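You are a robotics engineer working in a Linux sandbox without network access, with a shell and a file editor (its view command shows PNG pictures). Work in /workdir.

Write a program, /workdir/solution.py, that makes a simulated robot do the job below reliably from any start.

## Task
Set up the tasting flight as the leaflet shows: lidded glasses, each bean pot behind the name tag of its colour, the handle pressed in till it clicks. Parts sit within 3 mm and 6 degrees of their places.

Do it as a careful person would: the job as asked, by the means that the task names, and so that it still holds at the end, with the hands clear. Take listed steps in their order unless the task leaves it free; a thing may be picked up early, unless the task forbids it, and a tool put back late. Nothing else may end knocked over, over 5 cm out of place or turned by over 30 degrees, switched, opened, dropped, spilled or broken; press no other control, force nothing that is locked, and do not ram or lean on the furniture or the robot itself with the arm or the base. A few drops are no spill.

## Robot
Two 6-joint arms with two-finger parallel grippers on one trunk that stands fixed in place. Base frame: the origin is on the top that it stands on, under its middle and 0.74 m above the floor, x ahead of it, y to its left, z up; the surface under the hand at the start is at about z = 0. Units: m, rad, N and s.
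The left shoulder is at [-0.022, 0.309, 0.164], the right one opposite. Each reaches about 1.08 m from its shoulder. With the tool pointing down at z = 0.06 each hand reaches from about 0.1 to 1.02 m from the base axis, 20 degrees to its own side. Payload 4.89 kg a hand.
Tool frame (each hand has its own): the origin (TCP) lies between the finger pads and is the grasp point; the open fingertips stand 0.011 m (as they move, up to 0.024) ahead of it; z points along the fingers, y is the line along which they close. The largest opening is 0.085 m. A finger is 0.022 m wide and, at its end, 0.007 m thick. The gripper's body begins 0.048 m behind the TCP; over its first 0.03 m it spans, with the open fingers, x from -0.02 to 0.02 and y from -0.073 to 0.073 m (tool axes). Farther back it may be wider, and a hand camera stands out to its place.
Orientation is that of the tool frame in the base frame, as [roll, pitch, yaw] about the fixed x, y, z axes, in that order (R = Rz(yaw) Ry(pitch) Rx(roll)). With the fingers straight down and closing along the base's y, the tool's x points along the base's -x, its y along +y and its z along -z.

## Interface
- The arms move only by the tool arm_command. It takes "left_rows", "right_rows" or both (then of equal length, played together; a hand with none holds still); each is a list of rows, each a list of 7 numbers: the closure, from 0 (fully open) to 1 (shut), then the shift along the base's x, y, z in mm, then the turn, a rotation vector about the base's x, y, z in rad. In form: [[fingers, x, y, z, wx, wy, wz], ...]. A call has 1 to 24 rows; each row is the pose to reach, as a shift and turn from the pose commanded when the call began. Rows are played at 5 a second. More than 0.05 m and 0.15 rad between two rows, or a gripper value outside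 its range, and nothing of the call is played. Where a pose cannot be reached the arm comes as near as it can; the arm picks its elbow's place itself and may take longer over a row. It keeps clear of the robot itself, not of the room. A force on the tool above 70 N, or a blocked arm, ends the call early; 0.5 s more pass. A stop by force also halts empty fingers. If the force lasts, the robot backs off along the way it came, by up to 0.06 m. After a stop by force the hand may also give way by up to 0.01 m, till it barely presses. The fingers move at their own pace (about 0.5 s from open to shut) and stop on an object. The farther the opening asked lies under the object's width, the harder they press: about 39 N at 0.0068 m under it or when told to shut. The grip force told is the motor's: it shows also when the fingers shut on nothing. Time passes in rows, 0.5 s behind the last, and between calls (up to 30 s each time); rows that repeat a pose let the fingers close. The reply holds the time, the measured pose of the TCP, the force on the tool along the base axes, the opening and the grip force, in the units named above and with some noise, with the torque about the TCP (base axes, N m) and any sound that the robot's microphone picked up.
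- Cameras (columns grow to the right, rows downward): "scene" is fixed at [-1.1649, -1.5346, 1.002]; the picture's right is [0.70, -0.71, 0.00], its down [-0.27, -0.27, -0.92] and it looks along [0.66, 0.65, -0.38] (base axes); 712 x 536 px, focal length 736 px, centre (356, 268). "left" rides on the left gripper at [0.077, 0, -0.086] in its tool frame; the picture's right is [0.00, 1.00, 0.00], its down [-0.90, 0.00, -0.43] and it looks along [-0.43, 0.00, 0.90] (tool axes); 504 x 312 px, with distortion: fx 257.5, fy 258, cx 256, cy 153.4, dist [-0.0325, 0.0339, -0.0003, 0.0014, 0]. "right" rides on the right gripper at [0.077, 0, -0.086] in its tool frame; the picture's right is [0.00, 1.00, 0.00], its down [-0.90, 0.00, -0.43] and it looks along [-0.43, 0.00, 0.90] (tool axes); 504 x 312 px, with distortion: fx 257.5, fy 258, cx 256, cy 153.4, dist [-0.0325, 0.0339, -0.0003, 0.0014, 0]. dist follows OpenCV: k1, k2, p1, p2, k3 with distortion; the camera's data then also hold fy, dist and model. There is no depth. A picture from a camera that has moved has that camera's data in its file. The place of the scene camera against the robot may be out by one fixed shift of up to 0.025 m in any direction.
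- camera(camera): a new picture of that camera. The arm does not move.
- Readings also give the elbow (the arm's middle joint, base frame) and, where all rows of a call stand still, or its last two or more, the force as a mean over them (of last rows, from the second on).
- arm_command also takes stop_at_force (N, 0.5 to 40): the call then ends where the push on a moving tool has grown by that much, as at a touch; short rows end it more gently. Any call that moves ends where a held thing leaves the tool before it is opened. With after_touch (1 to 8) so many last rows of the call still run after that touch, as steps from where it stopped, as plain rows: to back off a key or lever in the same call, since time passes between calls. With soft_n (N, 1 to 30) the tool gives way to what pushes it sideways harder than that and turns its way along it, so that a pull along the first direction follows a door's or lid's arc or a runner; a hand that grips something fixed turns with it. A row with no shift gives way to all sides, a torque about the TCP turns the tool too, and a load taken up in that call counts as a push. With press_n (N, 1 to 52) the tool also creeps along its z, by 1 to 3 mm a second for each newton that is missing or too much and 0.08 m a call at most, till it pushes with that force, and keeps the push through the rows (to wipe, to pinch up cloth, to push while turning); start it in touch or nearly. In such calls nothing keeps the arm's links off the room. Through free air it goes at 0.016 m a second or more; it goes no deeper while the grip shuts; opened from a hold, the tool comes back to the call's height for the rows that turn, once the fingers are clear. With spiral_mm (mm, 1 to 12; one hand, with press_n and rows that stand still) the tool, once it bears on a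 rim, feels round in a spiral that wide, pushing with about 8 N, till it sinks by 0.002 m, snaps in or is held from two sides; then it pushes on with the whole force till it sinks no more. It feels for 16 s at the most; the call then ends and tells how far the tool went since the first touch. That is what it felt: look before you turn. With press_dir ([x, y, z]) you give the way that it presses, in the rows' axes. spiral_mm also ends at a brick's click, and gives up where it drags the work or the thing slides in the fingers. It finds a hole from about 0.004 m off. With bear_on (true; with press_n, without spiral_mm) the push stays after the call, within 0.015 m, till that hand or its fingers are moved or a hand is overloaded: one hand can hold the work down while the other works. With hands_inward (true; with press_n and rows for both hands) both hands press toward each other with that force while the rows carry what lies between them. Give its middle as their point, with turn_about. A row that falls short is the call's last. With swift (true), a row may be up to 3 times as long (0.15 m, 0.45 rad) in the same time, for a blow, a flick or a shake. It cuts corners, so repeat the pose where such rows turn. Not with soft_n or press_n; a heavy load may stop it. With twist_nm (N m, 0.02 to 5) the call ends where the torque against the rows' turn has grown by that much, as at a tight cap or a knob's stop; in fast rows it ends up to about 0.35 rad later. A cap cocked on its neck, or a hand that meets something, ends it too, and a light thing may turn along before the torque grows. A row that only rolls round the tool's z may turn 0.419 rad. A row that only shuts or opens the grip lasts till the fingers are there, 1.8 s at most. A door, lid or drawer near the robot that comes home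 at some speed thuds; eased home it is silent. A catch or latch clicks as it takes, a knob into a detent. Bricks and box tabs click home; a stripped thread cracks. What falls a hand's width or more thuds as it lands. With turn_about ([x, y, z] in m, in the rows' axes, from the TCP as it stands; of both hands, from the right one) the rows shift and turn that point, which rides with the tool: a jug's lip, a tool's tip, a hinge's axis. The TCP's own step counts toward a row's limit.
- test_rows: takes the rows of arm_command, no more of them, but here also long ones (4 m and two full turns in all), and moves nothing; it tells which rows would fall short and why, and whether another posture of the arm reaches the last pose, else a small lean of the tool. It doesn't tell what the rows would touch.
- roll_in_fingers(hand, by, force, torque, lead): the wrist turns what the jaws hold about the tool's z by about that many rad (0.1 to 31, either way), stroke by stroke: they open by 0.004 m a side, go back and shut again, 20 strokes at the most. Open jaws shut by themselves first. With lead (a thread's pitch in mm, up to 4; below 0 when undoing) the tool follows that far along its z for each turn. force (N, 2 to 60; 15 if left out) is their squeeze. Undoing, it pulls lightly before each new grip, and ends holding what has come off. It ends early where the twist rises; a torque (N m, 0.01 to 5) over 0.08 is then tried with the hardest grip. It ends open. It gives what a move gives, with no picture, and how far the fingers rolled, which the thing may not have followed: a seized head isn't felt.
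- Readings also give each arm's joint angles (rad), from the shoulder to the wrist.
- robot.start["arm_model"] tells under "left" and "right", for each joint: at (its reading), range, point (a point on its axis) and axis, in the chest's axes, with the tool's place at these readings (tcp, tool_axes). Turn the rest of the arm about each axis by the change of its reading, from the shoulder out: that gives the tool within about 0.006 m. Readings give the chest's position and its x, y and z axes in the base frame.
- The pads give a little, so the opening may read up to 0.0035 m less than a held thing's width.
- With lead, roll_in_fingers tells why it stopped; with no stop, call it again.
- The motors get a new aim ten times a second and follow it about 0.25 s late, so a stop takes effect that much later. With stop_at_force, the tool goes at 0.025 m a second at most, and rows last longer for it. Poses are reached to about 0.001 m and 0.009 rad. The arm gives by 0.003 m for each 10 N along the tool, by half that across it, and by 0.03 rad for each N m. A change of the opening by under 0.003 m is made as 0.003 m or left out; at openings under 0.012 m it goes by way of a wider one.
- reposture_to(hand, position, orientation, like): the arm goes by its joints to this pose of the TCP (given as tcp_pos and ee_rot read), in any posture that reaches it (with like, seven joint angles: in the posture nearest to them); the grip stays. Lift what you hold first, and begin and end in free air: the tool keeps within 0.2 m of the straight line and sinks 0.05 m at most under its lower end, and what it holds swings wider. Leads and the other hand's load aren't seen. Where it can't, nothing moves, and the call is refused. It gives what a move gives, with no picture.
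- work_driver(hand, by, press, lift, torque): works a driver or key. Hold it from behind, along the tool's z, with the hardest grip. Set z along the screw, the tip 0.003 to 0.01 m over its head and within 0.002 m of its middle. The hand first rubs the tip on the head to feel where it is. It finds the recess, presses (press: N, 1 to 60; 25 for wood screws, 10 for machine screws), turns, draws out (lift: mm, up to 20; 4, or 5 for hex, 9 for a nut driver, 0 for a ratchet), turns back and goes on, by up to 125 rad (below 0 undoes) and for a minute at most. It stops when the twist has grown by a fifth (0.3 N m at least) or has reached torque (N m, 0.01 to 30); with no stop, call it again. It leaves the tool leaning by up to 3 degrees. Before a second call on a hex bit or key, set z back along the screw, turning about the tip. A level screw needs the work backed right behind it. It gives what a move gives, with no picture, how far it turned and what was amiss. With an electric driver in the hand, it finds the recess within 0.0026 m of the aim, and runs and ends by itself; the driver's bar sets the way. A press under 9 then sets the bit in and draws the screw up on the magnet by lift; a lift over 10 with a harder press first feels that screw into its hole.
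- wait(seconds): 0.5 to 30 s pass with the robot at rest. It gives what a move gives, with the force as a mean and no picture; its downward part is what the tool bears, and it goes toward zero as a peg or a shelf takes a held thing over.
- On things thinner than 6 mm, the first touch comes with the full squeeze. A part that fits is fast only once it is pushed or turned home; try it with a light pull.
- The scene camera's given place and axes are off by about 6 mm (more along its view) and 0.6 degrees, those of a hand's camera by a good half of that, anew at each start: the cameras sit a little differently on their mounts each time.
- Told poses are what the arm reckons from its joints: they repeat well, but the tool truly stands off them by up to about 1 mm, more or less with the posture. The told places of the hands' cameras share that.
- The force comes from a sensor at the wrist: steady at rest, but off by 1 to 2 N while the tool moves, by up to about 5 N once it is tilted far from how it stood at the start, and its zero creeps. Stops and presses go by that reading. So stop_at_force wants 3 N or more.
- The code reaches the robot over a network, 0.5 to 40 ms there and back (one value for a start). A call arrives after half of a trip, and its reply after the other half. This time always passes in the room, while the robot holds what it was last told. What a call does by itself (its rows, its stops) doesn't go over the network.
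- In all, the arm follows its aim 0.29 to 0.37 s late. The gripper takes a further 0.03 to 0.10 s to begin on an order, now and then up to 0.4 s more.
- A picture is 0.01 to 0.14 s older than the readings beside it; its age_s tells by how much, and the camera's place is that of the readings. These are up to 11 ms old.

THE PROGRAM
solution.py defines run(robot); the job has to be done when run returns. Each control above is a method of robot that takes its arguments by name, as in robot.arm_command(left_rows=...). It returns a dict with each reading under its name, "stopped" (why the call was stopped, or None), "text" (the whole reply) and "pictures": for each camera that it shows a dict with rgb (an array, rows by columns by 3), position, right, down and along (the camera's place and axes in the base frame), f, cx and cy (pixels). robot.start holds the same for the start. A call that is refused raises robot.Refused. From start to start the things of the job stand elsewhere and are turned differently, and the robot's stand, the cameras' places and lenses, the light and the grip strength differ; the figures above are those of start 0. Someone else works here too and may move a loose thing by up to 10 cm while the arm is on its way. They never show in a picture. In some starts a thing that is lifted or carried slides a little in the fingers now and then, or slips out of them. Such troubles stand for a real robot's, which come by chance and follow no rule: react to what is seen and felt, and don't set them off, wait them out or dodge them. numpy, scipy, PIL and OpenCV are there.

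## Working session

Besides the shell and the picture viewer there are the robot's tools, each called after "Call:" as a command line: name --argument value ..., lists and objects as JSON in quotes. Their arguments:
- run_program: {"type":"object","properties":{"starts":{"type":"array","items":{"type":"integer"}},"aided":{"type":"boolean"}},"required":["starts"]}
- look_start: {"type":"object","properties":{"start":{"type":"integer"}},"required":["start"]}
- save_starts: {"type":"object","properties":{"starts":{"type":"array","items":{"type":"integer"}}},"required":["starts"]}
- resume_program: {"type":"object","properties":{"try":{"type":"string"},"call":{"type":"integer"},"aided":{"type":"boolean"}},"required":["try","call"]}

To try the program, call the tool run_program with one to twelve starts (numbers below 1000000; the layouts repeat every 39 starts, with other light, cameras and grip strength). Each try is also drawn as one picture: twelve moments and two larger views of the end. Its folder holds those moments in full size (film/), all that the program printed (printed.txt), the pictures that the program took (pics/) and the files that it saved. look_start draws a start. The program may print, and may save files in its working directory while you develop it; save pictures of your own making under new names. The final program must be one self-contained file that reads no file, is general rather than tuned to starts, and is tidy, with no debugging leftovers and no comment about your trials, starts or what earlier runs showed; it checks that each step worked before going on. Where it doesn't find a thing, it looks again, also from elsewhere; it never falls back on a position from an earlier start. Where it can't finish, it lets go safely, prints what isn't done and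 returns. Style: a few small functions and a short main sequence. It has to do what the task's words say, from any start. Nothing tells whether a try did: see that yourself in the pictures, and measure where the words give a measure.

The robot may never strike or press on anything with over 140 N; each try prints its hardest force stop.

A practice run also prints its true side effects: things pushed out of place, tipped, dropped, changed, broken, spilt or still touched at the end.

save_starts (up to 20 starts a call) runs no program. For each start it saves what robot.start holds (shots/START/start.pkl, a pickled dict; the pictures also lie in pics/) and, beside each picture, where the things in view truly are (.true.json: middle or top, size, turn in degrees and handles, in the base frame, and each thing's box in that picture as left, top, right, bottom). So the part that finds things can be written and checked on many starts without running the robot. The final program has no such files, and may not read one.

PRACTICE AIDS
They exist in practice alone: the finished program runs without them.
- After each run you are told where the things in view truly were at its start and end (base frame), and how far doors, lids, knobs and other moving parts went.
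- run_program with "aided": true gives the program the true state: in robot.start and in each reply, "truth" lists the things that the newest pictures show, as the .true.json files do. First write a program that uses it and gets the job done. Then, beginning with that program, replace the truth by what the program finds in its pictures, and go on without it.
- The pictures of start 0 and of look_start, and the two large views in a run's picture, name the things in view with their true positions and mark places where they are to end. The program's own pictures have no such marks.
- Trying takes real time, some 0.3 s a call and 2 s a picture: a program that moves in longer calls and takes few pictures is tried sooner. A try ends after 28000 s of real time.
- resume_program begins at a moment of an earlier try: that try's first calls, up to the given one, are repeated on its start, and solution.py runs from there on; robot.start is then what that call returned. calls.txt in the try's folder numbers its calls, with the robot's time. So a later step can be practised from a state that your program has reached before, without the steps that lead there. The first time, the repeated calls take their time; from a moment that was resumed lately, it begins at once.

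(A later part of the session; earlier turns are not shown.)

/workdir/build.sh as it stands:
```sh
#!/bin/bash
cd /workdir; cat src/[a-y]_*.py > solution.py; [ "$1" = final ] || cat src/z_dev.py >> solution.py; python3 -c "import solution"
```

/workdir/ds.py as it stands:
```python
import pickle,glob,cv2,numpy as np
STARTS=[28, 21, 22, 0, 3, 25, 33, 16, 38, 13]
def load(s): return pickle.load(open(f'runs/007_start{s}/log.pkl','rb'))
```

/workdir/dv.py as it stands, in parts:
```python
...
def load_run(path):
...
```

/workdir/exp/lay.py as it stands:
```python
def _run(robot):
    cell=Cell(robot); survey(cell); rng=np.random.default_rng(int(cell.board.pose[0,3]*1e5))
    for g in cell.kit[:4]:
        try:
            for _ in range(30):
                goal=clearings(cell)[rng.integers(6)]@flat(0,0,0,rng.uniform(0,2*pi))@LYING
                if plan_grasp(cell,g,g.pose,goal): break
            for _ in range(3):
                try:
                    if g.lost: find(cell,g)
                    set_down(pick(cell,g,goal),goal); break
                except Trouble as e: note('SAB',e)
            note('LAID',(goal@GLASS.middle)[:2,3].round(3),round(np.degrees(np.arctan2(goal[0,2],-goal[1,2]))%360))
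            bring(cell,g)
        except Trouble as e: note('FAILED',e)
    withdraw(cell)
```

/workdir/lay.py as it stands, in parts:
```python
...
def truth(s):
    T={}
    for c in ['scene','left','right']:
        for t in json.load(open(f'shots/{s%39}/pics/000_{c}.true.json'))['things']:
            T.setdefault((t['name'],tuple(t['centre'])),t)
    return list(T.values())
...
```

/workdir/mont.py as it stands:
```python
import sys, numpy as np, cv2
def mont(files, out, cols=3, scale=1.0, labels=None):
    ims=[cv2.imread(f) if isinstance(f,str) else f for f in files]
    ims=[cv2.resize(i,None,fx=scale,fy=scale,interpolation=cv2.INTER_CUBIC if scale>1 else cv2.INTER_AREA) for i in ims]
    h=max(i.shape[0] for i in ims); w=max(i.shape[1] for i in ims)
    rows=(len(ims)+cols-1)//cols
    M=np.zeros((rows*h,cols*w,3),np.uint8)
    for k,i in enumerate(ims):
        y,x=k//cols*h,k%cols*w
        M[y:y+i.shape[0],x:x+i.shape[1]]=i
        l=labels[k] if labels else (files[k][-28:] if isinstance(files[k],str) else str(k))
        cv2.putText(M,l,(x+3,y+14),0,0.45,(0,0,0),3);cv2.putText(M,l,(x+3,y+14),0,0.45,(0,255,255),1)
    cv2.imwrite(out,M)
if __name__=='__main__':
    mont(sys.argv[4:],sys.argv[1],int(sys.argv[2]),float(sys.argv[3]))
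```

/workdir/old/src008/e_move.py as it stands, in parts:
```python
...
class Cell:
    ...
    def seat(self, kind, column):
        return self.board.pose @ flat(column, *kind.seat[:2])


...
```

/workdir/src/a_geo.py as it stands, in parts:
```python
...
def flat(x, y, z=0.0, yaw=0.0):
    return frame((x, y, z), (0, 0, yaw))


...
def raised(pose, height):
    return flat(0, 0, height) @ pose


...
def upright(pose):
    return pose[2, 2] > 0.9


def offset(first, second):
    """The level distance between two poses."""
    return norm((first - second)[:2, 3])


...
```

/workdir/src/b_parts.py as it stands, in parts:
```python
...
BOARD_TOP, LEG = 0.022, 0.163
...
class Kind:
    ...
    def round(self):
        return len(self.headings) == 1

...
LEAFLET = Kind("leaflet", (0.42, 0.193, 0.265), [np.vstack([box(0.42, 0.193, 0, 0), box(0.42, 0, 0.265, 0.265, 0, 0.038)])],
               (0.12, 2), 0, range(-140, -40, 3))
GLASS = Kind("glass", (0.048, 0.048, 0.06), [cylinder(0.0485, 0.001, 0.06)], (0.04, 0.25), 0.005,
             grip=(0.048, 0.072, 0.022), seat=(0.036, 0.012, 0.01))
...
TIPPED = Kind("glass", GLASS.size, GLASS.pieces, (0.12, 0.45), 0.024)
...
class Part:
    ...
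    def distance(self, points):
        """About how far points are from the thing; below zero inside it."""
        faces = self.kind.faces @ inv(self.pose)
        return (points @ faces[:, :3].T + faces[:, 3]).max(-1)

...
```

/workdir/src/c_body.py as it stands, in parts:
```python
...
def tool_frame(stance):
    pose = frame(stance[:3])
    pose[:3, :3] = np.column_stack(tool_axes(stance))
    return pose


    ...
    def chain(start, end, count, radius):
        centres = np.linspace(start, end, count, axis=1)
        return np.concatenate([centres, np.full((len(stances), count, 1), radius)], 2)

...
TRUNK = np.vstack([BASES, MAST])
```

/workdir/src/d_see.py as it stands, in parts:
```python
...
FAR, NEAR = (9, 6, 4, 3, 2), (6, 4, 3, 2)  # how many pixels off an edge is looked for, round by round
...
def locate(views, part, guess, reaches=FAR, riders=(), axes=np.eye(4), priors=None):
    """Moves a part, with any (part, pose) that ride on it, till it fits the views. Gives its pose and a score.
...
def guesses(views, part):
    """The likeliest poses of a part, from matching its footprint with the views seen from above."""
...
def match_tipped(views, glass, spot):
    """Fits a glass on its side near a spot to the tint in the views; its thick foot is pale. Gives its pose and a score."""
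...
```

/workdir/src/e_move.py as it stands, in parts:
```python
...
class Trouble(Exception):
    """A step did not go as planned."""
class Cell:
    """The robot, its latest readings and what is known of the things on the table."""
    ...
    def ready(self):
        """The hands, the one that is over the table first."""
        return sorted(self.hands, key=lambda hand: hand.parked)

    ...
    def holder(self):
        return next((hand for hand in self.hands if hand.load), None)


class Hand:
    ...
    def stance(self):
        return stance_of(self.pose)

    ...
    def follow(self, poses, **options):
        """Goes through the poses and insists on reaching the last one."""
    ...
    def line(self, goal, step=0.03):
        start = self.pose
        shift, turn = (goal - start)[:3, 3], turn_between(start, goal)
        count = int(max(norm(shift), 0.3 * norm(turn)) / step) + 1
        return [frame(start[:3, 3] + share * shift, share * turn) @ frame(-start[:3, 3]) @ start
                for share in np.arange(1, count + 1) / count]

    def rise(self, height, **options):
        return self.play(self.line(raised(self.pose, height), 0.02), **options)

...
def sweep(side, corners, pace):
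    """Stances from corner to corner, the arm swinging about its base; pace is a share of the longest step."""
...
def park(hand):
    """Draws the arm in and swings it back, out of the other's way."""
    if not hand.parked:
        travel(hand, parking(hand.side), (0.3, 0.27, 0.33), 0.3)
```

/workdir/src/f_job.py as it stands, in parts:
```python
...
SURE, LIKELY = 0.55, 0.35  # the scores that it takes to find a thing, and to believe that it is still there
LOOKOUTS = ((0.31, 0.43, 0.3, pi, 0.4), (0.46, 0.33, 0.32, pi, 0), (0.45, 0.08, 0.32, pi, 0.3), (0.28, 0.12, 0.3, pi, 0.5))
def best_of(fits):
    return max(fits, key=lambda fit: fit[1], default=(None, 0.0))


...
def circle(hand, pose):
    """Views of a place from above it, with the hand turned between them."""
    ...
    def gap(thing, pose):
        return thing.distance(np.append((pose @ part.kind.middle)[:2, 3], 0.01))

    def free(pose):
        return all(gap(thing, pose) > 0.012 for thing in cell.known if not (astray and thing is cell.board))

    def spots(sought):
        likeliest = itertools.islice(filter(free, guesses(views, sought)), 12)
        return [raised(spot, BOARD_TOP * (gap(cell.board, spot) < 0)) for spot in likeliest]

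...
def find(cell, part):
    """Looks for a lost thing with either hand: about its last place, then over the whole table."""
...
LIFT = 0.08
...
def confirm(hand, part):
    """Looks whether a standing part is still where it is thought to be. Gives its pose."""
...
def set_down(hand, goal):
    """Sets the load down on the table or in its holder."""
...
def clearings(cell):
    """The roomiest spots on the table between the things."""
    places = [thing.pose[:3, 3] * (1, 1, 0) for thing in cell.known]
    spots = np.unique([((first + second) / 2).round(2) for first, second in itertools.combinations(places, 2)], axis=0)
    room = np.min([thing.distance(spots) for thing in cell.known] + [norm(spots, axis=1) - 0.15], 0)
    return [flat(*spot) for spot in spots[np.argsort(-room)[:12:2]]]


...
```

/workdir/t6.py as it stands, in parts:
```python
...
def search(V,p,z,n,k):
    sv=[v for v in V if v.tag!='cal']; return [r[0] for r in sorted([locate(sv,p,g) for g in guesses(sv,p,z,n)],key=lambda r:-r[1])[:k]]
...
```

```bash
cd /workdir && cat src/e_move.py src/z_dev.py
```

```text
# ---------------------------------------------------------------- moving

FULL_OPENING, NARROW = 0.085, 0.02
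SELF_GAP, PASSING_GAP, WORKING_GAP = 0.017, 0.025, 0.002


class Trouble(Exception):
    """A step did not go as planned."""


class Cell:
    """The robot, its latest readings and what is known of the things on the table."""

    def __init__(self, robot):
        self.robot, self.readings, self.clicked = robot, robot.start, False
        self.hands = [Hand(self, name) for name in SIDES]
        self.board, self.leaflet = Part(BOARD, "dark"), Part(LEAFLET, "white")
        self.kit = ([Part(GLASS, "clear", x) for x in COLUMNS] + [Part(LID, "white", x) for x in COLUMNS]
                    + [Part(kind, colour, x) for kind in (POT, TAG) for colour, x in zip(COLOURS, COLUMNS)]
                    + [Part(HANDLE, "brass")])

    @property
    def known(self):
        return [part for part in (self.board, self.leaflet, *self.kit) if not part.lost]

    @property
    def seated(self):
        return [part for part in self.kit if part.seated]

    @property
    def ready(self):
        """The hands, the one that is over the table first."""
        return sorted(self.hands, key=lambda hand: hand.parked)

    @property
    def holder(self):
        return next((hand for hand in self.hands if hand.load), None)


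class Hand:
    def __init__(self, cell, name):
        self.cell, self.name, self.side = cell, name, SIDES[name]
        self.mount, self.wood = np.eye(4), None  # the camera's true place against its told one; the table's colour
        self.opening = FULL_OPENING  # as asked
        self.load, self.grip, self.source = None, None, None  # the held part, its pose in the tool frame and before
        self.failed = []  # stances that it could not get to

    @property
    def other(self):
        return self.cell.hands[self.side > 0]

    @property
    def width(self):
        return min(self.cell.readings[f"{self.name}_grip_width"], FULL_OPENING)

    @property
    def pose(self):
        turn = Rotation.from_euler("xyz", self.cell.readings[f"{self.name}_ee_rot"]).as_rotvec()
        return frame(self.cell.readings[f"{self.name}_tcp_pos"], turn)

    @property
    def stance(self):
        return stance_of(self.pose)

    @property
    def parked(self):
        return self.side * to_polar(self.side, self.stance)[1] > PARKING[1] - 0.1

    def rows(self, poses):
        start = self.pose
        rows = [[1 - self.opening / FULL_OPENING, *1000 * (pose - start)[:3, 3], *turn_between(start, pose)] for pose in poses]
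        return {f"{self.name}_rows": np.array(rows).tolist()}

    def play(self, poses, **options):
        """Goes through the poses, minding the load. Gives the reason if the robot stops early."""
        cell, load, width = self.cell, self.load, self.width
        try:
            cell.readings = cell.robot.arm_command(**self.rows(poses), **options)
        except cell.robot.Refused as refusal:
            raise Trouble(f"a move of the {self.name} hand was refused: {refusal}")
        cell.clicked |= any(sound in str(cell.readings.get("heard")) for sound in ("snap", "click"))
        if load:
            load.pose = self.pose @ self.grip
            if self.width < min(0.5 * width, 0.004) or "left the tool" in str(cell.readings["stopped"]):
                self.load, load.lost = None, True
                raise Trouble(f"the {load} slipped out of the fingers")
        return cell.readings["stopped"]

    def follow(self, poses, **options):
        """Goes through the poses and insists on reaching the last one."""
        for first in range(0, len(poses), 22):
            stretch = poses[first:first + 22] + poses[-1:] * (first + 22 >= len(poses))
            verdict = self.cell.robot.test_rows(**self.rows(stretch))["text"]
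            hitch = verdict if "fall short" in verdict else self.play(stretch, **options)
            if hitch or norm((self.pose - stretch[-1])[:3, 3]) > 0.005:
                self.failed.append(stance_of(poses[-1]))
                raise Trouble(f"the {self.name} hand did not arrive: {hitch or 'it is held up'}")

    def line(self, goal, step=0.03):
        start = self.pose
        shift, turn = (goal - start)[:3, 3], turn_between(start, goal)
        count = int(max(norm(shift), 0.3 * norm(turn)) / step) + 1
        return [frame(start[:3, 3] + share * shift, share * turn) @ frame(-start[:3, 3]) @ start
                for share in np.arange(1, count + 1) / count]

    def rise(self, height, **options):
        return self.play(self.line(raised(self.pose, height), 0.02), **options)

    def feel_down(self, goal):
        """Goes over a pose and straight down till something bears the tool. Gives how far above the pose that is."""
        top = (self.pose - goal)[2, 3]
        poses = [raised(goal, height) for height in (top, top, *np.arange(top, -0.012, -0.002))]
        if not any(self.play(poses[first:first + 24], stop_at_force=5) for first in range(0, len(poses), 24)):
            raise Trouble(f"the {self.name} hand met nothing on its way down")
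        return (self.pose - goal)[2, 3]

    def set_fingers(self, opening):
        self.opening = opening
        self.play([self.pose] * 4)

    def balls(self, stances=None):
        """The balls of the hand with its load, of the upper arm and of the forearm."""
        stances = self.stance if stances is None else stances
        return (placed_balls(hand_balls(self.width), stances), *arm_balls(self.side, stances)[:2])

    def look(self):
        picture = self.cell.robot.camera(camera=self.name)["pictures"][self.name]
        fingers, *arm = (group[0] for group in self.balls())
        balls = np.vstack([TRUNK, fingers[:-7], *arm, *(group[0] for group in self.other.balls())])
        return View(self, picture, balls, [part for part in self.cell.known if part.kind.grip])


PARKING = np.array([0.58, 2.1, 0.33, 0, 0])  # the left arm's, as to_polar gives it


def parking(side):
    return from_polar(side, PARKING * (1, side, 1, 1, 1))


def ball_gap(first, second):
    """The least gap between two sets of balls, for each stance."""
    offsets = first[..., :, None, :3] - second[..., None, :, :3]
    return (norm(offsets, axis=-1) - first[..., :, None, 3] - second[..., None, :, 3]).min((-1, -2))


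def gaps(hand, stances, width, part=None, carried=False, other_at=None):
    """For each stance: the margin to the robot's own limits, and the gap to the table and each thing but the part."""
    own = hand_balls(width)
    if carried:
        own = np.vstack([own, np.pad(apply(hand.grip, part.kind.solid), ((0, 0), (0, 1)))])
    tool, (upper, fore, span) = placed_balls(own, stances), arm_balls(hand.side, stances)
    other = np.vstack([group[0] for group in hand.other.balls(other_at)])
    polar = to_polar(hand.side, stances)
    margin = np.min([ball_gap(tool, np.vstack([TRUNK, other])) - SELF_GAP, ball_gap(tool, upper) - SELF_GAP,
                     ball_gap(np.hstack([upper[:, 3:], fore]), np.vstack([MAST, other])) - SELF_GAP,
                     span - 0.162, 0.79 - span, polar[:, 0] - 0.18, 0.1 * (2.95 - np.abs(polar[:, 3]))], 0)
    balls = np.hstack([tool, fore[:, -3:]])
    room = [balls[..., 2]] + [thing.distance(balls[..., :3]) for thing in hand.cell.known if thing is not part]
    return margin, (np.array(room) - balls[..., 3]).min(2).T


def sweep(side, corners, pace):
    """Stances from corner to corner, the arm swinging about its base; pace is a share of the longest step."""
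    stances = []
    for first, second in zip(corners, corners[1:]):
        fine = from_polar(side, np.linspace(first, second, 60))
        steps = np.diff(fine, axis=0)
        effort = np.append(0, np.cumsum(np.maximum(norm(steps[:, :3], axis=1) / 0.045, norm(steps[:, 3:], axis=1) / 0.13)))
        marks = np.linspace(0, effort[-1], int(effort[-1] / pace) + 2)
        stances += list(np.column_stack([np.interp(marks, effort, column) for column in fine.T])) * int(effort[-1] > 0.01)
    return np.array(stances or [from_polar(side, corners[-1])])


def travel(hand, goal, radii=(None, 0.3, 0.42), lowest=0.0):
    """Takes the hand to a stance: up, across at the lowest height that is clear, and down."""
    start, end = to_polar(hand.side, hand.stance), to_polar(hand.side, goal)
    for height, radius in itertools.product(np.arange(max(min(start[2], end[2]), lowest), 0.5, 0.02), radii):
        corners = np.array([start, start, end, end])
        corners[:, 2], corners[1:3, 0] = np.maximum(corners[:, 2], height), radius or corners[1:3, 0]
        stances = sweep(hand.side, corners, 0.5)
        margin, room = gaps(hand, stances, max(hand.width, hand.opening or 0), hand.load, hand.load is not None)
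        if margin.min() > min(margin[0], 0) - 0.003 and room.min() > PASSING_GAP:
            return hand.follow([tool_frame(stance) for stance in sweep(hand.side, [start, *corners, end], 1)])
    raise Trouble(f"no clear way for the {hand.name} hand")


def park(hand):
    """Draws the arm in and swings it back, out of the other's way."""
    if not hand.parked:
        travel(hand, parking(hand.side), (0.3, 0.27, 0.33), 0.3)


import pickle, time, traceback
_LOG, _CELL, _NOTES, _CALLS = [], [], [], []
def note(*a):
    np.set_printoptions(suppress=True, precision=4, linewidth=200)
    t = _CELL[0].readings.get('time', 0) if _CELL else 0
    _NOTES.append(" ".join([f"[{t:.0f} p{len(_LOG)}]", *[f"{x:.3g}" if isinstance(x, float) else str(x) for x in a]]).replace("np.float64", ""))
    if str(a[0]).isupper(): print(_NOTES[-1][:150], flush=True)
    open('notes.txt', 'a').write(_NOTES[-1] + '\n')
def _parts(c): return [c.board, c.leaflet, *c.kit]
class _Spy:
    def __init__(s, r): s.r = r; s.start = r.start; s.Refused = r.Refused
    def __getattr__(s, k): return getattr(s.r, k)
    def arm_command(s, **k):
        r = s.r.arm_command(**k); _CALLS.append((len(_LOG), k, {a: b for a, b in r.items() if a != 'pictures'})); return r
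    def camera(s, camera):
        r = s.r.camera(camera=camera); c = _CELL[0]; h = [h for h in c.hands if h.name == camera][0]
        _LOG.append(dict(hand=camera, tag='', pic=r['pictures'][camera], truth=r.get('truth'), last={k: v for k, v in c.readings.items() if k != 'pictures'},
                         mount=h.mount, wood=h.wood, load=_parts(c).index(h.load) if h.load else None, grip=h.grip,
                         poses=[None if p.lost else p.pose for p in _parts(c)], columns=[p.column if p.seated else None for p in _parts(c)]))
        return r
_init = Cell.__init__
def _i(s, robot): _init(s, robot); _CELL[:] = [s]
Cell.__init__ = _i
_run = run
def run(robot):
    t0 = time.time()
    try: _run(_Spy(robot))
    except Exception: print(traceback.format_exc()[-900:])
    for l in _LOG: l['pic'] = dict(l['pic'], rgb=cv2.imencode('.jpg', l['pic']['rgb'], [cv2.IMWRITE_JPEG_QUALITY, 98, cv2.IMWRITE_JPEG_SAMPLING_FACTOR, cv2.IMWRITE_JPEG_SAMPLING_FACTOR_444])[1])
    pickle.dump(dict(log=_LOG, calls=_CALLS, eyes={h.name: (h.mount, h.wood) for h in _CELL[0].hands}), open('log.pkl', 'wb'))
    print('left', len(_CELL[0].kit) - len(_CELL[0].seated), 'real', round(time.time() - t0), 'cpu', round(time.process_time()), 'sim', _CELL[0].readings.get('time'))
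```

```bash
cd /workdir && head -c 29000 src/f_job.py
```

```text
# ---------------------------------------------------------------- finding the things

SURE, LIKELY = 0.55, 0.35  # the scores that it takes to find a thing, and to believe that it is still there
LOOKOUTS = ((0.31, 0.43, 0.3, pi, 0.4), (0.46, 0.33, 0.32, pi, 0), (0.45, 0.08, 0.32, pi, 0.3), (0.28, 0.12, 0.3, pi, 0.5))


def best_of(fits):
    return max(fits, key=lambda fit: fit[1], default=(None, 0.0))


def take_over(hand):
    """Clears the table's air for this hand and swings it in on a short arm."""
    park(hand.other)
    if hand.parked:
        travel(hand, from_polar(hand.side, (0.3, 0, 0.32, 0, 0)), (0.3, 0.27, 0.33))


def tour(hand):
    """Views of the hand's half of the table."""
    take_over(hand)
    hand.opening, views = 0 if hand.load else NARROW, []
    for stance in LOOKOUTS:
        with suppress(Trouble):
            travel(hand, np.array(stance) * (1, hand.side, 1, hand.side, 1))
            views.append(hand.look())
    return views


def circle(hand, pose):
    """Views of a place from above it, with the hand turned between them."""
    take_over(hand)
    hand.opening, views = 0 if hand.load else NARROW, []
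    spot = to_polar(hand.side, [*pose[:2, 3], 0.22, pi, 0])
    spot[0] = np.clip(spot[0], 0.33, 0.62)
    for spot[3] in (-2, 0, 2) if to_polar(hand.side, hand.stance)[3] < 0 else (2, 0, -2):
        for spot[2] in (0.22, 0.28, 0.34):
            with suppress(Trouble):
                travel(hand, from_polar(hand.side, spot))
                views.append(hand.look())
                break
    return views


def search(cell, views, part):
    """Looks for a part where nothing else is known to be. Tells whether it was found.

    One that has gone astray may also be on the board or in its seat, and a glass may lie on its side.
    """
    astray = part.pose is not None

    def gap(thing, pose):
        return thing.distance(np.append((pose @ part.kind.middle)[:2, 3], 0.01))

    def free(pose):
        return all(gap(thing, pose) > 0.012 for thing in cell.known if not (astray and thing is cell.board))

    def spots(sought):
        likeliest = itertools.islice(filter(free, guesses(views, sought)), 12)
        return [raised(spot, BOARD_TOP * (gap(cell.board, spot) < 0)) for spot in likeliest]

    fits = [locate(views, part, spot, (20, 14, *FAR) if part.kind is LEAFLET else FAR) for spot in spots(part)]
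    if astray and part.kind is GLASS:
        fits += [match_tipped(views, part, spot) for spot in spots(Part(TIPPED, part.tint)) if offset(spot, part.pose) < 0.25]
    fits = [fit for fit in fits if free(fit[0])]
    if astray:
        fits.append(locate(views, part, part.seat(cell.board.pose)))
    pose, score = best_of(fits)
    note("search", part, score, pose if pose is None else (pose @ part.kind.middle)[:3, 3], sorted(round(fit[1], 2) for fit in fits)[-6:])
    if score > (LIKELY if part.kind is LEAFLET else SURE):
        part.pose, part.lost = pose, False
    return not part.lost


def see_board(cell, views):
    """Takes the board's pose from its recesses and the parts that sit in them. Tells whether it was found."""
    board = cell.board

    def fit(guess, reaches):
        return locate(views, board, guess, reaches, [(part, part.seat(guess)) for part in cell.seated])

    pose, score = best_of(fit(board.pose, reaches) for reaches in (NEAR, (14, *FAR)))
    note("board", score, (pose - board.pose)[:2, 3] * 1000, wrap(yaw_of(pose) - yaw_of(board.pose)))
    if score < SURE and len(views) > 1:
        pose, score = best_of(fit(guess, (14, *FAR)) for guess in guesses(views, board)[:8])
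        note("BOARD AGAIN", score)
    board.lost = score < SURE
    if not board.lost:
        board.pose = pose
        for part in cell.seated:
            part.pose = part.seat(pose)
    return not board.lost


def find(cell, part):
    """Looks for a lost thing with either hand: about its last place, then over the whole table."""
    hands = cell.ready
    nearby = (circle(hand, part.pose) for hand in hands if part.pose is not None)
    for views in filter(None, itertools.chain(nearby, map(tour, hands))):
        found = see_board(cell, views) if part is cell.board else search(cell, views, part)
        if found and not upright(part.pose):
            spot = part.pose @ inv(LYING)
            part.pose, score = match_tipped(views + circle(views[0].eye, spot), part, spot)
            part.lost = score < SURE
        if not part.lost:
            return
    raise Trouble(f"the {part} is nowhere to be seen")


def learn_camera(hand):
    """Looks over the table with one hand and fits its camera's mount to the board. Gives the views."""
    board = hand.cell.board
    for _ in range(3):
        hand.mount, views = np.eye(4), tour(hand)
        if not views:
            continue
        hand.wood = np.median(np.vstack([view.rgb[view.free > 0.99] for view in views]), 0)
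        board.pose, _ = best_of(locate(views, board, guess) for guess in guesses(views, board)[:6])
        board.lost = board.pose is None
        if not board.lost:
            views += circle(hand, board.pose)
            score = calibrate(views, board)
            note("calibrated", score)
            if score > 0.7:
                return views
    raise Trouble("the board was not seen clearly")


def survey(cell):
    """Looks over the table with both hands and finds the things on it."""
    for hand in cell.hands:
        hand.rise(max(0, 0.32 - hand.stance[2]))
    views = [view for hand in cell.hands[::-1] for view in learn_camera(hand)]
    for part in (cell.leaflet, *cell.kit[::-1]):
        if not search(cell, views, part):
            note("NOT FOUND", part)
    if cell.leaflet.lost:
        with suppress(Trouble):
            find(cell, cell.leaflet)


# ---------------------------------------------------------------- picking

LIFT = 0.08


def grips(part):
    """The ways to hold a part: its pose in the tool frame, its width between the fingers and their opening before."""
    width, opening, tips = part.kind.grip

    def pinch(height, yaw, tilt):
        return inv(tool_frame([0, 0, height, yaw, tilt]) @ frame((0, 0, 0.008 - fingertip(width))))

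    if upright(part.pose):
        for tilt, yaw in itertools.product(0.15 * np.array(sorted(range(-5, 6), key=abs)), (0, pi) if part.kind is TAG else (0,)):
            yield pinch(tips + 0.008 * np.cos(tilt) + 0.011 * abs(np.sin(tilt)), yaw, tilt), width, opening
    else:
        for side in (1, -1):
            yield from ((pinch(0.035, 0, side * tilt), width, 0.06) for tilt in (0.6, 0.75, 0.9, 1.05, 1.3, 1.57, 1.85, 2.1))
            yield inv(frame((0, 0, 0.03), (side * pi / 2, 0, 0)) @ frame((0, 0, 0.002 - fingertip(0.06)))), 0.06, 0.075


def best_stance(hand, part, pose, grip, width):
    """The roomiest way to stand with a part at this pose and to rise from there. Gives its cost and the tool's pose."""
    turns = np.arange(0, 2 * pi, pi / 12 if part.kind.round else 2 * pi if part.kind is TAG else pi)
    tools = [pose @ flat(0, 0, 0, turn) @ inv(grip) for turn in turns]
    tools = [tool for tool in tools if abs(tool[2, 1]) < 0.1 and tool[2, 2] < -0.45]
    if not tools:
        return np.inf, None
    stances = np.array([stance_of(raised(tool, height)) for tool in tools for height in (0, 0.025, 0.05, 0.075, 0.1)])
    margin, room = gaps(hand, stances, width, part, other_at=parking(-hand.side))
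    margin, room = margin.reshape(len(tools), -1).min(1), room.reshape(len(tools), 5, -1).min(1)
    radius, _, _, twist, _ = to_polar(hand.side, stances[::5]).T
    cost = (np.exp(-room / 0.006).sum(1) + 0.6 * np.exp(-margin / 0.01) + np.abs(stances[::5, 4])
            + 2 * np.maximum(radius - 0.62, 0) + 0.04 * np.abs(twist) + 0.02 * np.abs(twist - to_polar(hand.side, hand.stance)[3]))
    for failed in hand.failed:
        cost += 2 * (np.abs(wrap(stances[::5] - failed)) < (0.02, 0.02, 1, 0.3, 0.2)).all(1)
    cost[(margin < 0) | (room.min(1) < WORKING_GAP)] = np.inf
    return cost.min(), tools[cost.argmin()]


def plan_grasp(cell, part, start, goal):
    """The hand, the tool's pose and the grip for taking a part so that it can also be set down at the goal, if any."""
    least, plan = np.inf, None
    for (grip, width, opening), hand in itertools.product(grips(part), cell.hands):
        cost, tool = best_stance(hand, part, start, grip, opening)
        if cost + 0.25 * hand.parked < least:
            cost += 0.25 * hand.parked + best_stance(hand, part, goal, grip, width + 0.012)[0]
            least, plan = (cost, (hand, tool, grip, width, opening)) if cost < least else (least, plan)
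    return plan


def confirm(hand, part):
    """Looks whether a standing part is still where it is thought to be. Gives its pose."""
    if not upright(part.pose):
        return part.pose
    view = hand.look()
    pose, score = locate([view], part, part.pose)
    note("confirm", part, score, (pose - part.pose)[:2, 3] * 1000, wrap(yaw_of(pose) - yaw_of(part.pose)), hand.stance)
    if score < LIKELY or offset(pose, part.pose) > 0.004:
        part.lost = True
        raise Trouble(f"the {part} is not where it was")
    return pose


def see_load(hand, view):
    """Takes from a view how the load lies between the fingers; it may have slid down in them."""
    part = hand.load

    def fit(slide, play):
        pose, score = locate([view], part, raised(part.pose, -slide), NEAR, axes=flat(0, 0, 0, hand.stance[3]),
                             priors=(0.0007, 0.001, play, 0, 0, 0))
        return pose, score - 3 * abs((pose - part.pose)[2, 3])

    pose, score = fit(0, 0)
    slid, merit = best_of(fit(slide, 0.003) for slide in np.arange(0, 0.04, 0.004) if part.kind.round)
    note("load", score, (pose - part.pose)[:3, 3] * 1000, merit, slid if slid is None else (slid - part.pose)[:3, 3] * 1000)
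    if merit > score + 0.02 and (part.pose - slid)[2, 3] > 0.0025:
        pose, score = slid, merit
        note("SLID", part, (part.pose - slid)[2, 3] * 1000)
    if score > SURE and part.kind is not HANDLE:
        part.pose, hand.grip = pose, inv(hand.pose) @ pose


def pick(cell, part, goal):
    """Takes a part with a grip that suits its goal, and lifts it. Gives the hand that holds it."""
    plan = plan_grasp(cell, part, part.pose, goal)
    if not plan:
        raise Trouble(f"there is no room to take the {part}")
    hand, tool, grip, width, opening = plan
    take_over(hand)
    hand.opening = opening
    travel(hand, stance_of(raised(tool, LIFT)))
    before, part.pose = part.pose, confirm(hand, part)
    tool = part.pose @ inv(before) @ tool
    hand.follow(hand.line(raised(tool, 0.002), 0.01), stop_at_force=6)
    confirm(hand, part)
    hand.follow(hand.line(tool))
    hand.set_fingers(0)
    note("shut", hand.width, (hand.pose - tool)[:3, 3] * 1000, turn_between(tool, hand.pose))
    if abs(hand.width - width) > 0.003:
        hand.set_fingers(opening)
        part.lost = True
        raise Trouble(f"the fingers missed the {part}")
    hand.load, hand.grip = part, frame(apply(inv(hand.pose), tool[:3, 3]) * (1, 0, 1)) @ grip
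    hand.source = hand.pose @ hand.grip
    if hand.rise(0.03, stop_at_force=10):
        let_go(hand)
        raise Trouble(f"the {part} is stuck")
    hand.rise(LIFT - 0.03)
    if upright(part.pose):
        see_load(hand, hand.look())
    return hand


# ---------------------------------------------------------------- placing

DOWN = [0, 0, -1]
HOME = 0.0014  # a load that comes to bear higher than this above its seat has caught on something


def line_up(hand):
    """Carries the load to just above its seat. Gives the tool's pose for when it is in."""
    cell, part = hand.cell, hand.load
    _, floor, depth = part.kind.seat
    cost, tool = best_stance(hand, part, part.seat(cell.board.pose), hand.grip, hand.width + 0.012)
    if cost == np.inf:
        raise Trouble(f"there is no room to set the {part} in")
    turn = flat(0, 0, 0, yaw_of(inv(part.seat(cell.board.pose)) @ tool @ hand.grip))
    travel(hand, stance_of(raised(tool, max(0.11 - floor, 0.05))))
    for close in (False, True):
        if close:
            hand.follow(hand.line(raised(tool, depth + 0.009), 0.01), stop_at_force=6)
        view = hand.look()
        see_load(hand, view)
        found = see_board(cell, [view])
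        before, tool = tool, part.seat(cell.board.pose) @ turn @ inv(hand.grip)
        if not found or offset(tool, before) > 0.008:
            raise Trouble(f"the {part} is not over its seat")
    return tool


def set_in(hand, tool):
    """Lowers the load by feel, and feels round for the opening where it catches. Gives how high it stays."""
    if hand.load.kind is HANDLE:
        return twist_in(hand, tool)
    height = hand.feel_down(tool)
    note("down", (hand.pose - tool)[:3, 3] * 1000, turn_between(tool, hand.pose), stance_of(tool))
    if height > HOME:
        stopped = hand.play([hand.pose] * 3, press_n=8, spiral_mm=4, press_dir=DOWN)
        note("spiral", str(stopped)[30:70], (hand.pose - tool)[:3, 3] * 1000, hand.cell.readings[f"{hand.name}_ft_force"])
    return (hand.pose - tool)[2, 3]


def twist_in(hand, tool):
    """Twists the handle to and fro under a light push, till one foot after the other has dropped into its hole."""
    for along, across in ((0, 0), (0.0015, 0), (-0.0015, 0), (0, 0.005), (0, -0.005)):
        aim = tool @ flat(along, across)
        height = hand.feel_down(aim)
        note("down", along, across, (hand.pose - tool)[:3, 3] * 1000, turn_between(tool, hand.pose))
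        for yaw in 0.011 * np.array([0, 1, 2, 3, 2, 1, 0, -1, -2, -3, -2, -1, 0, 1]):
            fall = np.inf
            while fall > 0.001 and height > HOME:
                goal = raised(aim @ flat(0, 0, 0, yaw * (height > 0.007)), height)
                hand.play(hand.line(goal, 0.0012) + [goal], press_n=6, press_dir=DOWN)
                fall = (goal - hand.pose)[2, 3]
                height -= fall
                note("twist", yaw, (hand.pose - tool)[:3, 3] * 1000, turn_between(tool, hand.pose))
            if height < 0.007:
                return height
        hand.rise(0.021 - height)
    return np.inf


def let_go(hand):
    hand.load = None
    hand.set_fingers(hand.width + 0.012)
    hand.rise(LIFT)


def set_down(hand, goal):
    """Sets the load down on the table or in its holder."""
    part = hand.load
    cost, tool = best_stance(hand, part, goal, hand.grip, hand.width + 0.012)
    tool = tool if cost < np.inf else goal @ inv(hand.grip)
    travel(hand, stance_of(raised(tool, LIFT)))
    hand.follow(hand.line(raised(tool, 0.03)), stop_at_force=6)
    set_in(hand, tool)
    part.lost = True
    let_go(hand)


def clearings(cell):
    """The roomiest spots on the table between the things."""
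    places = [thing.pose[:3, 3] * (1, 1, 0) for thing in cell.known]
    spots = np.unique([((first + second) / 2).round(2) for first, second in itertools.combinations(places, 2)], axis=0)
    room = np.min([thing.distance(spots) for thing in cell.known] + [norm(spots, axis=1) - 0.15], 0)
    return [flat(*spot) for spot in spots[np.argsort(-room)[:12:2]]]


def stand_up(cell, glass):
    """Stands a tipped glass in a clearing. Where it lies badly for that, it is only laid there the right way round."""
    spots = clearings(cell)
    beds = ((spot @ flat(0, 0, 0, yaw) @ LYING, spot) for spot in spots for yaw in np.arange(8) * pi / 4)
    for goal in itertools.chain(spots, (bed for bed, spot in beds if plan_grasp(cell, glass, bed, spot))):
        if plan_grasp(cell, glass, glass.pose, goal):
            note("STAND", goal[:3, 3], upright(goal))
            return set_down(pick(cell, glass, goal), goal)
    raise Trouble("there is no room to stand the glass up")


def sits(views, part):
    """Whether the views show a part on its seat."""
    pose, score = locate(views, part, part.pose)
    note("check", part, score, (pose - part.pose)[:2, 3] * 1000)
    return score > LIKELY and offset(pose, part.pose) < (0.002 if part.kind.round else 0.003)


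def inspect(hand, parts):
    """Looks at the board from three sides. Parts that don't sit on their seats count as lost. Gives these."""
    cell = hand.cell
    views = circle(hand, np.mean([part.pose for part in parts], 0))
    if not see_board(cell, views):
        find(cell, cell.board)
    amiss = [part for part in parts if not sits(views, part)]
    for part in amiss:
        part.seated, part.lost = False, True
    return amiss


def place(hand):
    """Sets the held part on its seat, lets go and makes sure that it sits there."""
    cell, part = hand.cell, hand.load
    cell.clicked = False
    if set_in(hand, line_up(hand)) > part.kind.seat[2] - 0.0035:
        raise Trouble(f"the {part} did not go in")
    part.pose = part.seat(cell.board.pose)
    let_go(hand)
    part.seated, view = True, hand.look()
    if not (see_board(cell, [view]) and sits([view], part)):
        note("DOUBT", part)
        if inspect(hand, [part]):
            raise Trouble(f"the {part} does not sit right")


def press_home(hand, handle):
    """Presses on the handle's grip with shut fingers, till it has clicked."""
    top = tool_frame([*apply(handle.pose, (0, 0, HANDLE.size[2] + fingertip(0))), hand.stance[3], 0])
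    hand.opening = 0
    travel(hand, stance_of(raised(top, 0.05)))
    hand.follow(hand.line(raised(top, 0.02), 0.01), stop_at_force=6)
    for _ in range(3):
        if hand.feel_down(top) < 0.004:
            hand.play([hand.pose] * 12, press_n=52, press_dir=DOWN)
            note("PRESSED", hand.cell.readings.get("heard"), (hand.pose - top)[:3, 3] * 1000, hand.cell.readings[f"{hand.name}_ft_force"])
        hand.rise(0.035)
        if hand.cell.clicked:
            return hand.rise(0.04)
    handle.seated = False
    raise Trouble("the handle does not click home")


# ---------------------------------------------------------------- the job

TRIES = 10


def bring(cell, part):
    """Puts one part on its seat, trying again after a hitch; after every second one with a new grasp."""
    for attempt in range(TRIES):
        try:
            for thing in (cell.board, part):
                if thing.lost:
                    find(cell, thing)
            if upright(part.pose) or cell.holder:
                return place(cell.holder or pick(cell, part, part.seat(cell.board.pose)))
            stand_up(cell, part)
        except Trouble as trouble:
            note("TROUBLE", part, trouble)
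            with suppress(Trouble):
                if cell.holder and attempt % 2:
                    set_down(cell.holder, cell.holder.source)
    raise Trouble(f"the {part} could not be put in place")


def set_up(cell, parts):
    """Brings the parts in their order, till a look over the board finds them all on their seats."""
    for _ in range(3):
        for part in parts:
            if not part.seated:
                bring(cell, part)
        if not inspect(cell.ready[0], [part for part in parts if part.kind in (LID, POT, TAG)]):
            return
        note("AUDIT", [str(part) for part in parts if not part.seated])
    raise Trouble("the parts don't stay on their seats")


def withdraw(cell):
    """Sets down what is still held and takes the hands away."""
    for hand in cell.ready:
        with suppress(Trouble):
            if hand.load:
                set_down(hand, hand.source)
        with suppress(Trouble):
            park(hand)


def run(robot):
    cell = Cell(robot)
    try:
        survey(cell)
        *parts, handle = cell.kit
        set_up(cell, parts)
        bring(cell, handle)
        press_home(cell.ready[0], handle)
        set_up(cell, parts)
        print("The tasting flight is set up.")
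    except Trouble as trouble:
        print(f"Stopped: {trouble}. Not in place:", ", ".join(str(part) for part in cell.kit if not part.seated))
    withdraw(cell)
```

```bash
cd /workdir && cp -r src old/src_c5 && python3 - <<'E'
import re
def sub(path, a, b):
    s = open(path).read(); assert s.count(a) == 1, (path, a, s.count(a)); open(path, 'w').write(s.replace(a, b))
M, J = 'src/e_move.py', 'src/f_job.py'
sub(M, "balls = np.hstack([tool, fore[:, -3:]])", "balls = np.hstack([tool, fore])")
sub(M, """            return hand.follow([tool_frame(stance) for stance in sweep(hand.side, [start, *corners, end], 1)])
""", """            first, *rest = map(tool_frame, sweep(hand.side, [start, *corners, end], 1))
            return hand.follow(hand.line(first) + rest)
""")
sub(J, """    def spots(sought):
        likeliest = itertools.islice(filter(free, guesses(views, sought)), 12)
        return [raised(spot, BOARD_TOP * (gap(cell.board, spot) < 0)) for spot in likeliest]

    fits = [locate(views, part, spot, (20, 14, *FAR) if part.kind is LEAFLET else FAR) for spot in spots(part)]
    if astray and part.kind is GLASS:
        fits += [match_tipped(views, part, spot) for spot in spots(Part(TIPPED, part.tint)) if offset(spot, part.pose) < 0.25]
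    fits = [fit for fit in fits if free(fit[0])]
    if astray:
        fits.append(locate(views, part, part.seat(cell.board.pose)))
    pose, score = best_of(fits)
""", """    def spots(sought):
        return [raised(spot, BOARD_TOP * (gap(cell.board, spot) < 0)) for spot in guesses(views, sought) if free(spot)]

    fits = [locate(views, part, part.seat(cell.board.pose))] if astray else []
    if astray and part.kind is GLASS:
        near = [spot for spot in spots(Part(TIPPED, part.tint)) if offset(spot, part.pose) < 0.25]
        fits += [fit for fit in (match_tipped(views, part, spot) for spot in near[:8]) if free(fit[0])]
    for rank, spot in enumerate(spots(part)[:100]):
        if rank < 12 or best_of(fits)[1] < SURE:
            fit = locate(views, part, spot, (20, 14, *FAR) if part.kind is LEAFLET else FAR)
            fits += [fit] if free(fit[0]) else []
    pose, score = best_of(fits)
""")
sub(J, """    \"\"\"Looks for a lost thing with either hand: about its last place, then over the whole table.\"\"\"
    hands = cell.ready
    nearby = (circle(hand, part.pose) for hand in hands if part.pose is not None)
    for views in filter(None, itertools.chain(nearby, map(tour, hands))):
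""", """    \"\"\"Looks for a lost thing with either hand: about its last place, over the whole table, then patch by patch.\"\"\"
    hands = cell.ready
    nearby = (circle(hand, part.pose) for hand in hands if part.pose is not None)
    patches = (circle(hand, flat(x, y * hand.side)) for hand in hands for x, y, *_ in LOOKOUTS)
    for views in filter(None, itertools.chain(nearby, map(tour, hands[::-1]), patches)):
""")
sub(J, """    if cell.leaflet.lost:
        with suppress(Trouble):
            find(cell, cell.leaflet)
""", """    for part in (cell.leaflet, *cell.kit):
        with suppress(Trouble):
            if part.lost:
                find(cell, part)
""")
sub(J, """    confirm(hand, part)
    hand.follow(hand.line(tool))
""", """    if hand.stance[4] > -0.5:  # tilted further, the camera is too low to tell
        confirm(hand, part)
    hand.follow(hand.line(tool))
""")
sub(J, """    tool = tool if cost < np.inf else goal @ inv(hand.grip)
""", """    if cost == np.inf:
        raise Trouble(f"there is no room to set the {part} down")
""")
sub(J, """    room = np.min([thing.distance(spots) for thing in cell.known] + [norm(spots, axis=1) - 0.15], 0)
""", """    room = np.min([thing.distance(spots) for thing in cell.known]
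                  + [norm(spots[:, :2] - ball[:2], axis=1) - 0.15 for ball in TRUNK], 0)
""")
sub(J, """def stand_up(cell, glass):""", """def put_back(hand):
    \"\"\"Sets any load down where it came from, or else in a clearing.\"\"\"
    for goal in (hand.source, *clearings(hand.cell)) if hand.load else ():
        with suppress(Trouble):
            if hand.load:
                set_down(hand, goal)


def stand_up(cell, glass):""")
sub(J, """            with suppress(Trouble):
                if cell.holder and attempt % 2:
                    set_down(cell.holder, cell.holder.source)
""", """            hand = cell.ready[0]
            with suppress(Trouble):
                hand.rise(np.clip(0.24 - hand.stance[2], 0, LIFT))
            if hand.load and (attempt % 2 or not upright(hand.source)):
                put_back(hand)
""")
sub(J, """        with suppress(Trouble):
            if hand.load:
                set_down(hand, hand.source)
        with suppress(Trouble):
            park(hand)
""", """        put_back(hand)
        with suppress(Trouble):
            park(hand)
""")
E
./build.sh; cat t36.py; cat fake.py
```

```text
from dv import *
ims=[]
for run,c in (('017_start27',(0.205,0.427,0.03)),('017_start30',(0.236,0.474,0.03))):
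    V=load_run('runs/'+run); part=Part(GLASS,'clear',pose=flat(*c[:2]))
    G=guesses(V,part); print([i for i,g in enumerate(G) if offset(g,part.pose)<.03],len(G),locate(V,part,part.pose)[1])
    for i,v in enumerate(V):
        p=apply(v.inverse(),c); u=v.pixels(p)
        if p[2]>0 and 0<u[0]<504 and 0<u[1]<312:
            print(i,u,locate([v],part,part.pose)[1]); ims.append(draw(v,[part]))
mont(ims[:6],'v/a.png',2,1.2)
"""Kinematic stand-in: checks that plans and routes exist for every layout (no pictures)."""
import glob,pickle,time,sys
for f in sorted(glob.glob('src/[a-y]_*.py')): exec(open(f).read())
from lay import truth
np.set_printoptions(suppress=True,precision=3,linewidth=200)
def note(*a): pass
class Fake:
    Refused=ValueError
    def __init__(s,st): s.start={k:v for k,v in st.items() if k!='pictures'}; s.now=dict(s.start); s.t=0; s.paths=[]
    def arm_command(s,left_rows=None,right_rows=None,**kw):
        h='left' if left_rows else 'right'; rows=np.array(left_rows or right_rows); assert len(rows)<=24
        R=Rotation.from_rotvec(np.vstack([[0,0,0],rows[:,4:]])); 
        assert (R[1:]*R[:-1].inv()).magnitude().max()<.15 and norm(np.diff(np.vstack([[0,0,0],rows[:,1:4]]),axis=0),axis=1).max()<50
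        n=dict(s.now); n[h+'_tcp_pos']=np.array(n[h+'_tcp_pos'])+rows[-1,1:4]/1000; n[h+'_ee_rot']=(R[-1]*Rotation.from_euler('xyz',n[h+'_ee_rot'])).as_euler('xyz')
        n[h+'_grip_width']=max(s.held,0.085*(1-rows[-1,0])); n['stopped']=None; n['text']=''; s.now=n; s.t+=len(rows)*.2+.5; return n
    held=0
    def test_rows(s,**k): return dict(text='every row')
def world(s):
    cell=Cell(Fake(pickle.load(open(f'shots/{s}/start.pkl','rb')))); T=truth(s); used=set()
    for p in (cell.board,cell.leaflet,*cell.kit):
        key={'pot':p.tint+' bean','tag':p.tint+' name'}.get(p.kind.name,p.kind.name)
        for i,t in enumerate(T):
            if key in t['name'] and i not in used:
                used.add(i); p.pose=flat(*t["centre"][:2],p.kind.rest,0 if p.kind.round else np.radians(t['yaw'])); p.lost=False; break
    return cell
if __name__=='__main__':
  for s in map(int,sys.argv[1:]) if sys.argv[1:] else range(39):
    cell=world(s); t0=time.time(); out=[]
    try:
        for h in cell.hands: h.follow(h.line(raised(h.pose,max(0,.32-h.stance[2]))))
        Hand.look=lambda s:None
        for h in cell.hands[::-1]: assert len(tour(h))==4; assert len(circle(h,cell.board.pose))==3
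    except Trouble as e: out.append('SURVEY '+str(e))
    for part in cell.kit:
        if part.pose is None: out.append('-'); continue
        try:
            hand,tool,grip,w,o=plan_grasp(cell,part,part.pose,part.seat(cell.board.pose)); take_over(hand); hand.opening=o; travel(hand,stance_of(raised(tool,LIFT)))
            cell.robot.held=w; hand.set_fingers(0); hand.load,hand.grip=part,grip
            c,t2=best_stance(hand,part,part.seat(cell.board.pose),grip,w+.012); travel(hand,stance_of(raised(t2,max(.11-part.kind.seat[1],.05))))
            g=[gaps(hand,stance_of(t)[None],x,part)[1].min()*1000 for t,x in((tool,o),(t2,w+.012))]
            out.append(f"{hand.name[0]}{stance_of(tool)[4]:+.2f}".replace('+0.00','').replace('-0.00','')+(f'({g[0]:.0f},{g[1]:.0f})' if min(g)<5 else ''))
        except Trouble as e: out.append(f'!!{e}')
        cell.robot.held=0
        for h in cell.hands: h.load=None
        part.seated,part.pose=True,part.seat(cell.board.pose)
    print(s,' '.join(out),round(time.time()-t0,1),round(cell.robot.t))
```

```bash
cd /workdir && cat dv.py && cat > t37.py <<'E'
from dv import *
import time,sys
from lay import truth as tr
for run in sys.argv[1:]:
    s=int(run.split('start')[1])%39
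    V=load_run('runs/'+run)[:14]
    cell=type('C',(),{})(); c=Cell(type('R',(),dict(start={}))())
    T=tr(s); b=[t for t in T if 'board' in t['name']][0]
    c.board.pose=flat(*b['centre'][:2],0,np.radians(b['yaw'])); c.board.lost=False
    t0=time.time(); out=[]
    for part in (c.leaflet,*c.kit[::-1]):
        ok=search(c,V,part)
        key={'pot':part.tint+' bean','tag':part.tint+' name'}.get(part.kind.name,part.kind.name)
        d=min([norm(np.array(t['centre'][:2])-part.pose[:2,3]) for t in T if key in t['name']],default=-1) if ok else None
        if d is None or (d>0.004 and part.kind is not LEAFLET): out.append((str(part),d))
    print(run,out,round(time.time()-t0))
E
(python3 fake.py > /tmp/fake.txt 2>&1 &) ; python3 t37.py 017_start27 017_start30 017_start29 017_start26 017_start25 2>&1 | grep -v "^search\|^\[" | tail; sleep 200; cat /tmp/fake.txt | cut -c1-170
```

```text
import glob,pickle,time
for f in sorted(glob.glob('src/[a-y]_*.py')): exec(open(f).read())
from mont import mont
from lay import truth
import ds
np.set_printoptions(suppress=True,precision=4,linewidth=200)
class Eye:
    def __init__(s): s.mount=np.eye(4); s.wood=None; s.load=None
def stance_of(last,h):
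    R=Rotation.from_euler('xyz',last[h+'_ee_rot']).as_matrix()
    return np.array([*last[h+'_tcp_pos'],np.arctan2(R[0,1],-R[1,1]),np.arcsin(R[2,0])])
def mkviews(L):
    eyes={h:Eye() for h in SIDES}; V=[]
    for l in L:
        h=l['hand']; B=[TRUNK]
        for g,s in SIDES.items():
            q=stance_of(l['last'],g); u,f,_=arm_balls(s,q); B+=[u[0],f[0],placed_balls(hand_balls(l['last'][g+'_grip_width'])[:-7 if g==h else None],q)[0]]
        v=View(eyes[h],l['pic'],np.vstack(B),[]); v.tag=l['tag']; v.hand=h; v.raw=l['pic']['rgb']; V.append(v)
    for h,e in eyes.items():
        if any(v.hand==h for v in V): e.wood=np.median(np.vstack([v.rgb[v.free>.99] for v in V if v.hand==h and v.tag!='cal']),0)
    return V,eyes
def draw(v,parts,k=1.0,mask=True,crop=None):
    im=v.raw[...,::-1].astype(np.float32)
    if mask: im=im*(0.6+0.4*v.free[...,None])+(1-v.free[...,None])*[60,0,0]
    im=cv2.resize(im.clip(0,255).astype(np.uint8),None,fx=k,fy=k,interpolation=cv2.INTER_CUBIC)
    for p in parts:
        T=v.inverse(); P,N,s=outline(v,p.outlines(p.pose),v.cover(p),T)
        for u,w in v.pixels(apply(T,P)): cv2.circle(im,(int(((u+.5)*k-.5)*16),int(((w+.5)*k-.5)*16)),6,(0,255,0),-1,cv2.LINE_AA,4)
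    if crop is not None:
        u,w=(v.pixels(apply(v.inverse(),crop[0]))*k).astype(int); r=crop[1]
        im=cv2.copyMakeBorder(im,r,r,r,r,0); u=np.clip(u,0,im.shape[1]-2*r); w=np.clip(w,0,im.shape[0]-2*r); im=im[w:w+2*r,u:u+2*r]
    return im
def setup(s,L=None):
    V,eyes=mkviews(L or ds.load(s)); b=Part(BOARD,'dark'); sv=[v for v in V if v.tag!='cal']
    b.pose=locate(sv,b,guesses(sv,b,1)[0])[0]
    for h in SIDES:
        if any(v.hand==h for v in V): calibrate([v for v in V if v.hand==h],b)
    return V,eyes,b
class _E: pass
def load_run(path):
    D=pickle.load(open(path+'/log.pkl','rb')); L=D['log']; V=[]
    for l in L:
        if l['pic']['rgb'].ndim<3: l['pic']['rgb']=cv2.imdecode(l['pic']['rgb'],1)
        h=l['hand']; B=[TRUNK]; e=_E(); e.mount,e.wood=D['eyes'][h]
        for g,s in SIDES.items():
            q=stance_of(l['last'],g); u,f,_=arm_balls(s,q); B+=[u[0],f[0],placed_balls(hand_balls(min(.085,l['last'][g+'_grip_width']))[:-7 if g==h else None],q)[0]]
        tool=frame(l['last'][h+'_tcp_pos'],Rotation.from_euler('xyz',l['last'][h+'_ee_rot']).as_rotvec()); P=parts_of(l)
        if l['load'] is not None: P[l['load']].pose=tool@l['grip']
        e.load=None if l['load'] is None else P[l['load']]
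        v=View(e,l['pic'],np.vstack(B),[p for p in P[2:] if p.pose is not None]); v.raw=l['pic']['rgb']; v.l=l; v.hand=h; v.tool=tool; v.P=P; V.append(v)
    return V
def parts_of(l):
    P=[Part(BOARD,'dark'),Part(LEAFLET,'white')]+[Part(GLASS,'clear') for _ in range(4)]+[Part(LID,'white') for _ in range(4)]+[Part(k,c) for k in (POT,TAG) for c in COLOURS]+[Part(HANDLE,'brass')]
    for p,q,c,x in zip(P,l['poses'],l['columns'],[0,0,*COLUMNS*4,0]): p.pose,p.lost,p.seated,p.column=q,q is None,c is not None,x
    return P
def surveys():
    for run,s,L,E,T,b in pickle.load(open('surveys.pkl','rb')):
        V,eyes=mkviews(L)
        for h,e in eyes.items(): e.mount,e.wood=E[h]
        yield s,V,T,b
def note(*a): pass
017_start29 [('glass', np.float64(0.14560452536625598))] 15
017_start26 [] 15
Traceback (most recent call last):
  File "/workdir/t37.py", line 6, in <module>
    V=load_run('runs/'+run)[:14]
      ~~~~~~~~^^^^^^^^^^^^^
  File "/workdir/dv.py", line 41, in load_run
    D=pickle.load(open(path+'/log.pkl','rb')); L=D['log']; V=[]
                  ~~~~^^^^^^^^^^^^^^^^^^^^^^
FileNotFoundError: [Errno 2] No such file or directory: 'runs/017_start25/log.pkl'
```

```bash
cd /workdir && cat /tmp/fake.txt | cut -c1-170; python3 - <<'E'
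from lay import truth
print([(t['name'],t['centre']) for t in truth(29) if 'glass' in t['name']])
E
grep "search glass" runs/017_start29/notes.txt | head -5; python3 t37.py 017_start27 017_start30 017_start23 017_start24
```

```text
[('tasting glass', [0.275, 0.325, 0.03]), ('tasting glass', [0.346, 0.391, 0.03]), ('tasting glass', [0.427, 0.415, 0.03])]
[74 p14] search glass 0.882 [0.4271 0.415  0.03  ] [(0.38), (0.39), (0.81), (0.84), (0.85), (0.88)]
[74 p14] search glass 0.846 [0.3459 0.3906 0.03  ] [(0.29), (0.38), (0.39), (0.81), (0.84), (0.85)]
[74 p14] search glass 0.837 [0.4055 0.258  0.03  ] [(0.29), (0.37), (0.38), (0.39), (0.81), (0.84)]
[74 p14] search glass 0.814 [0.2745 0.3245 0.03  ] [(0.28), (0.29), (0.37), (0.38), (0.39), (0.81)]
[136 p20] search glass 0.728 [0.3725 0.1565 0.024 ] [(0.22), (0.32), (0.34), (0.35), (0.46), (0.73)]
017_start27 [('glass', None)] 19
017_start30 [] 15
017_start23 [('glass', np.float64(0.12749730040208862))] 15
017_start24 [] 15
```

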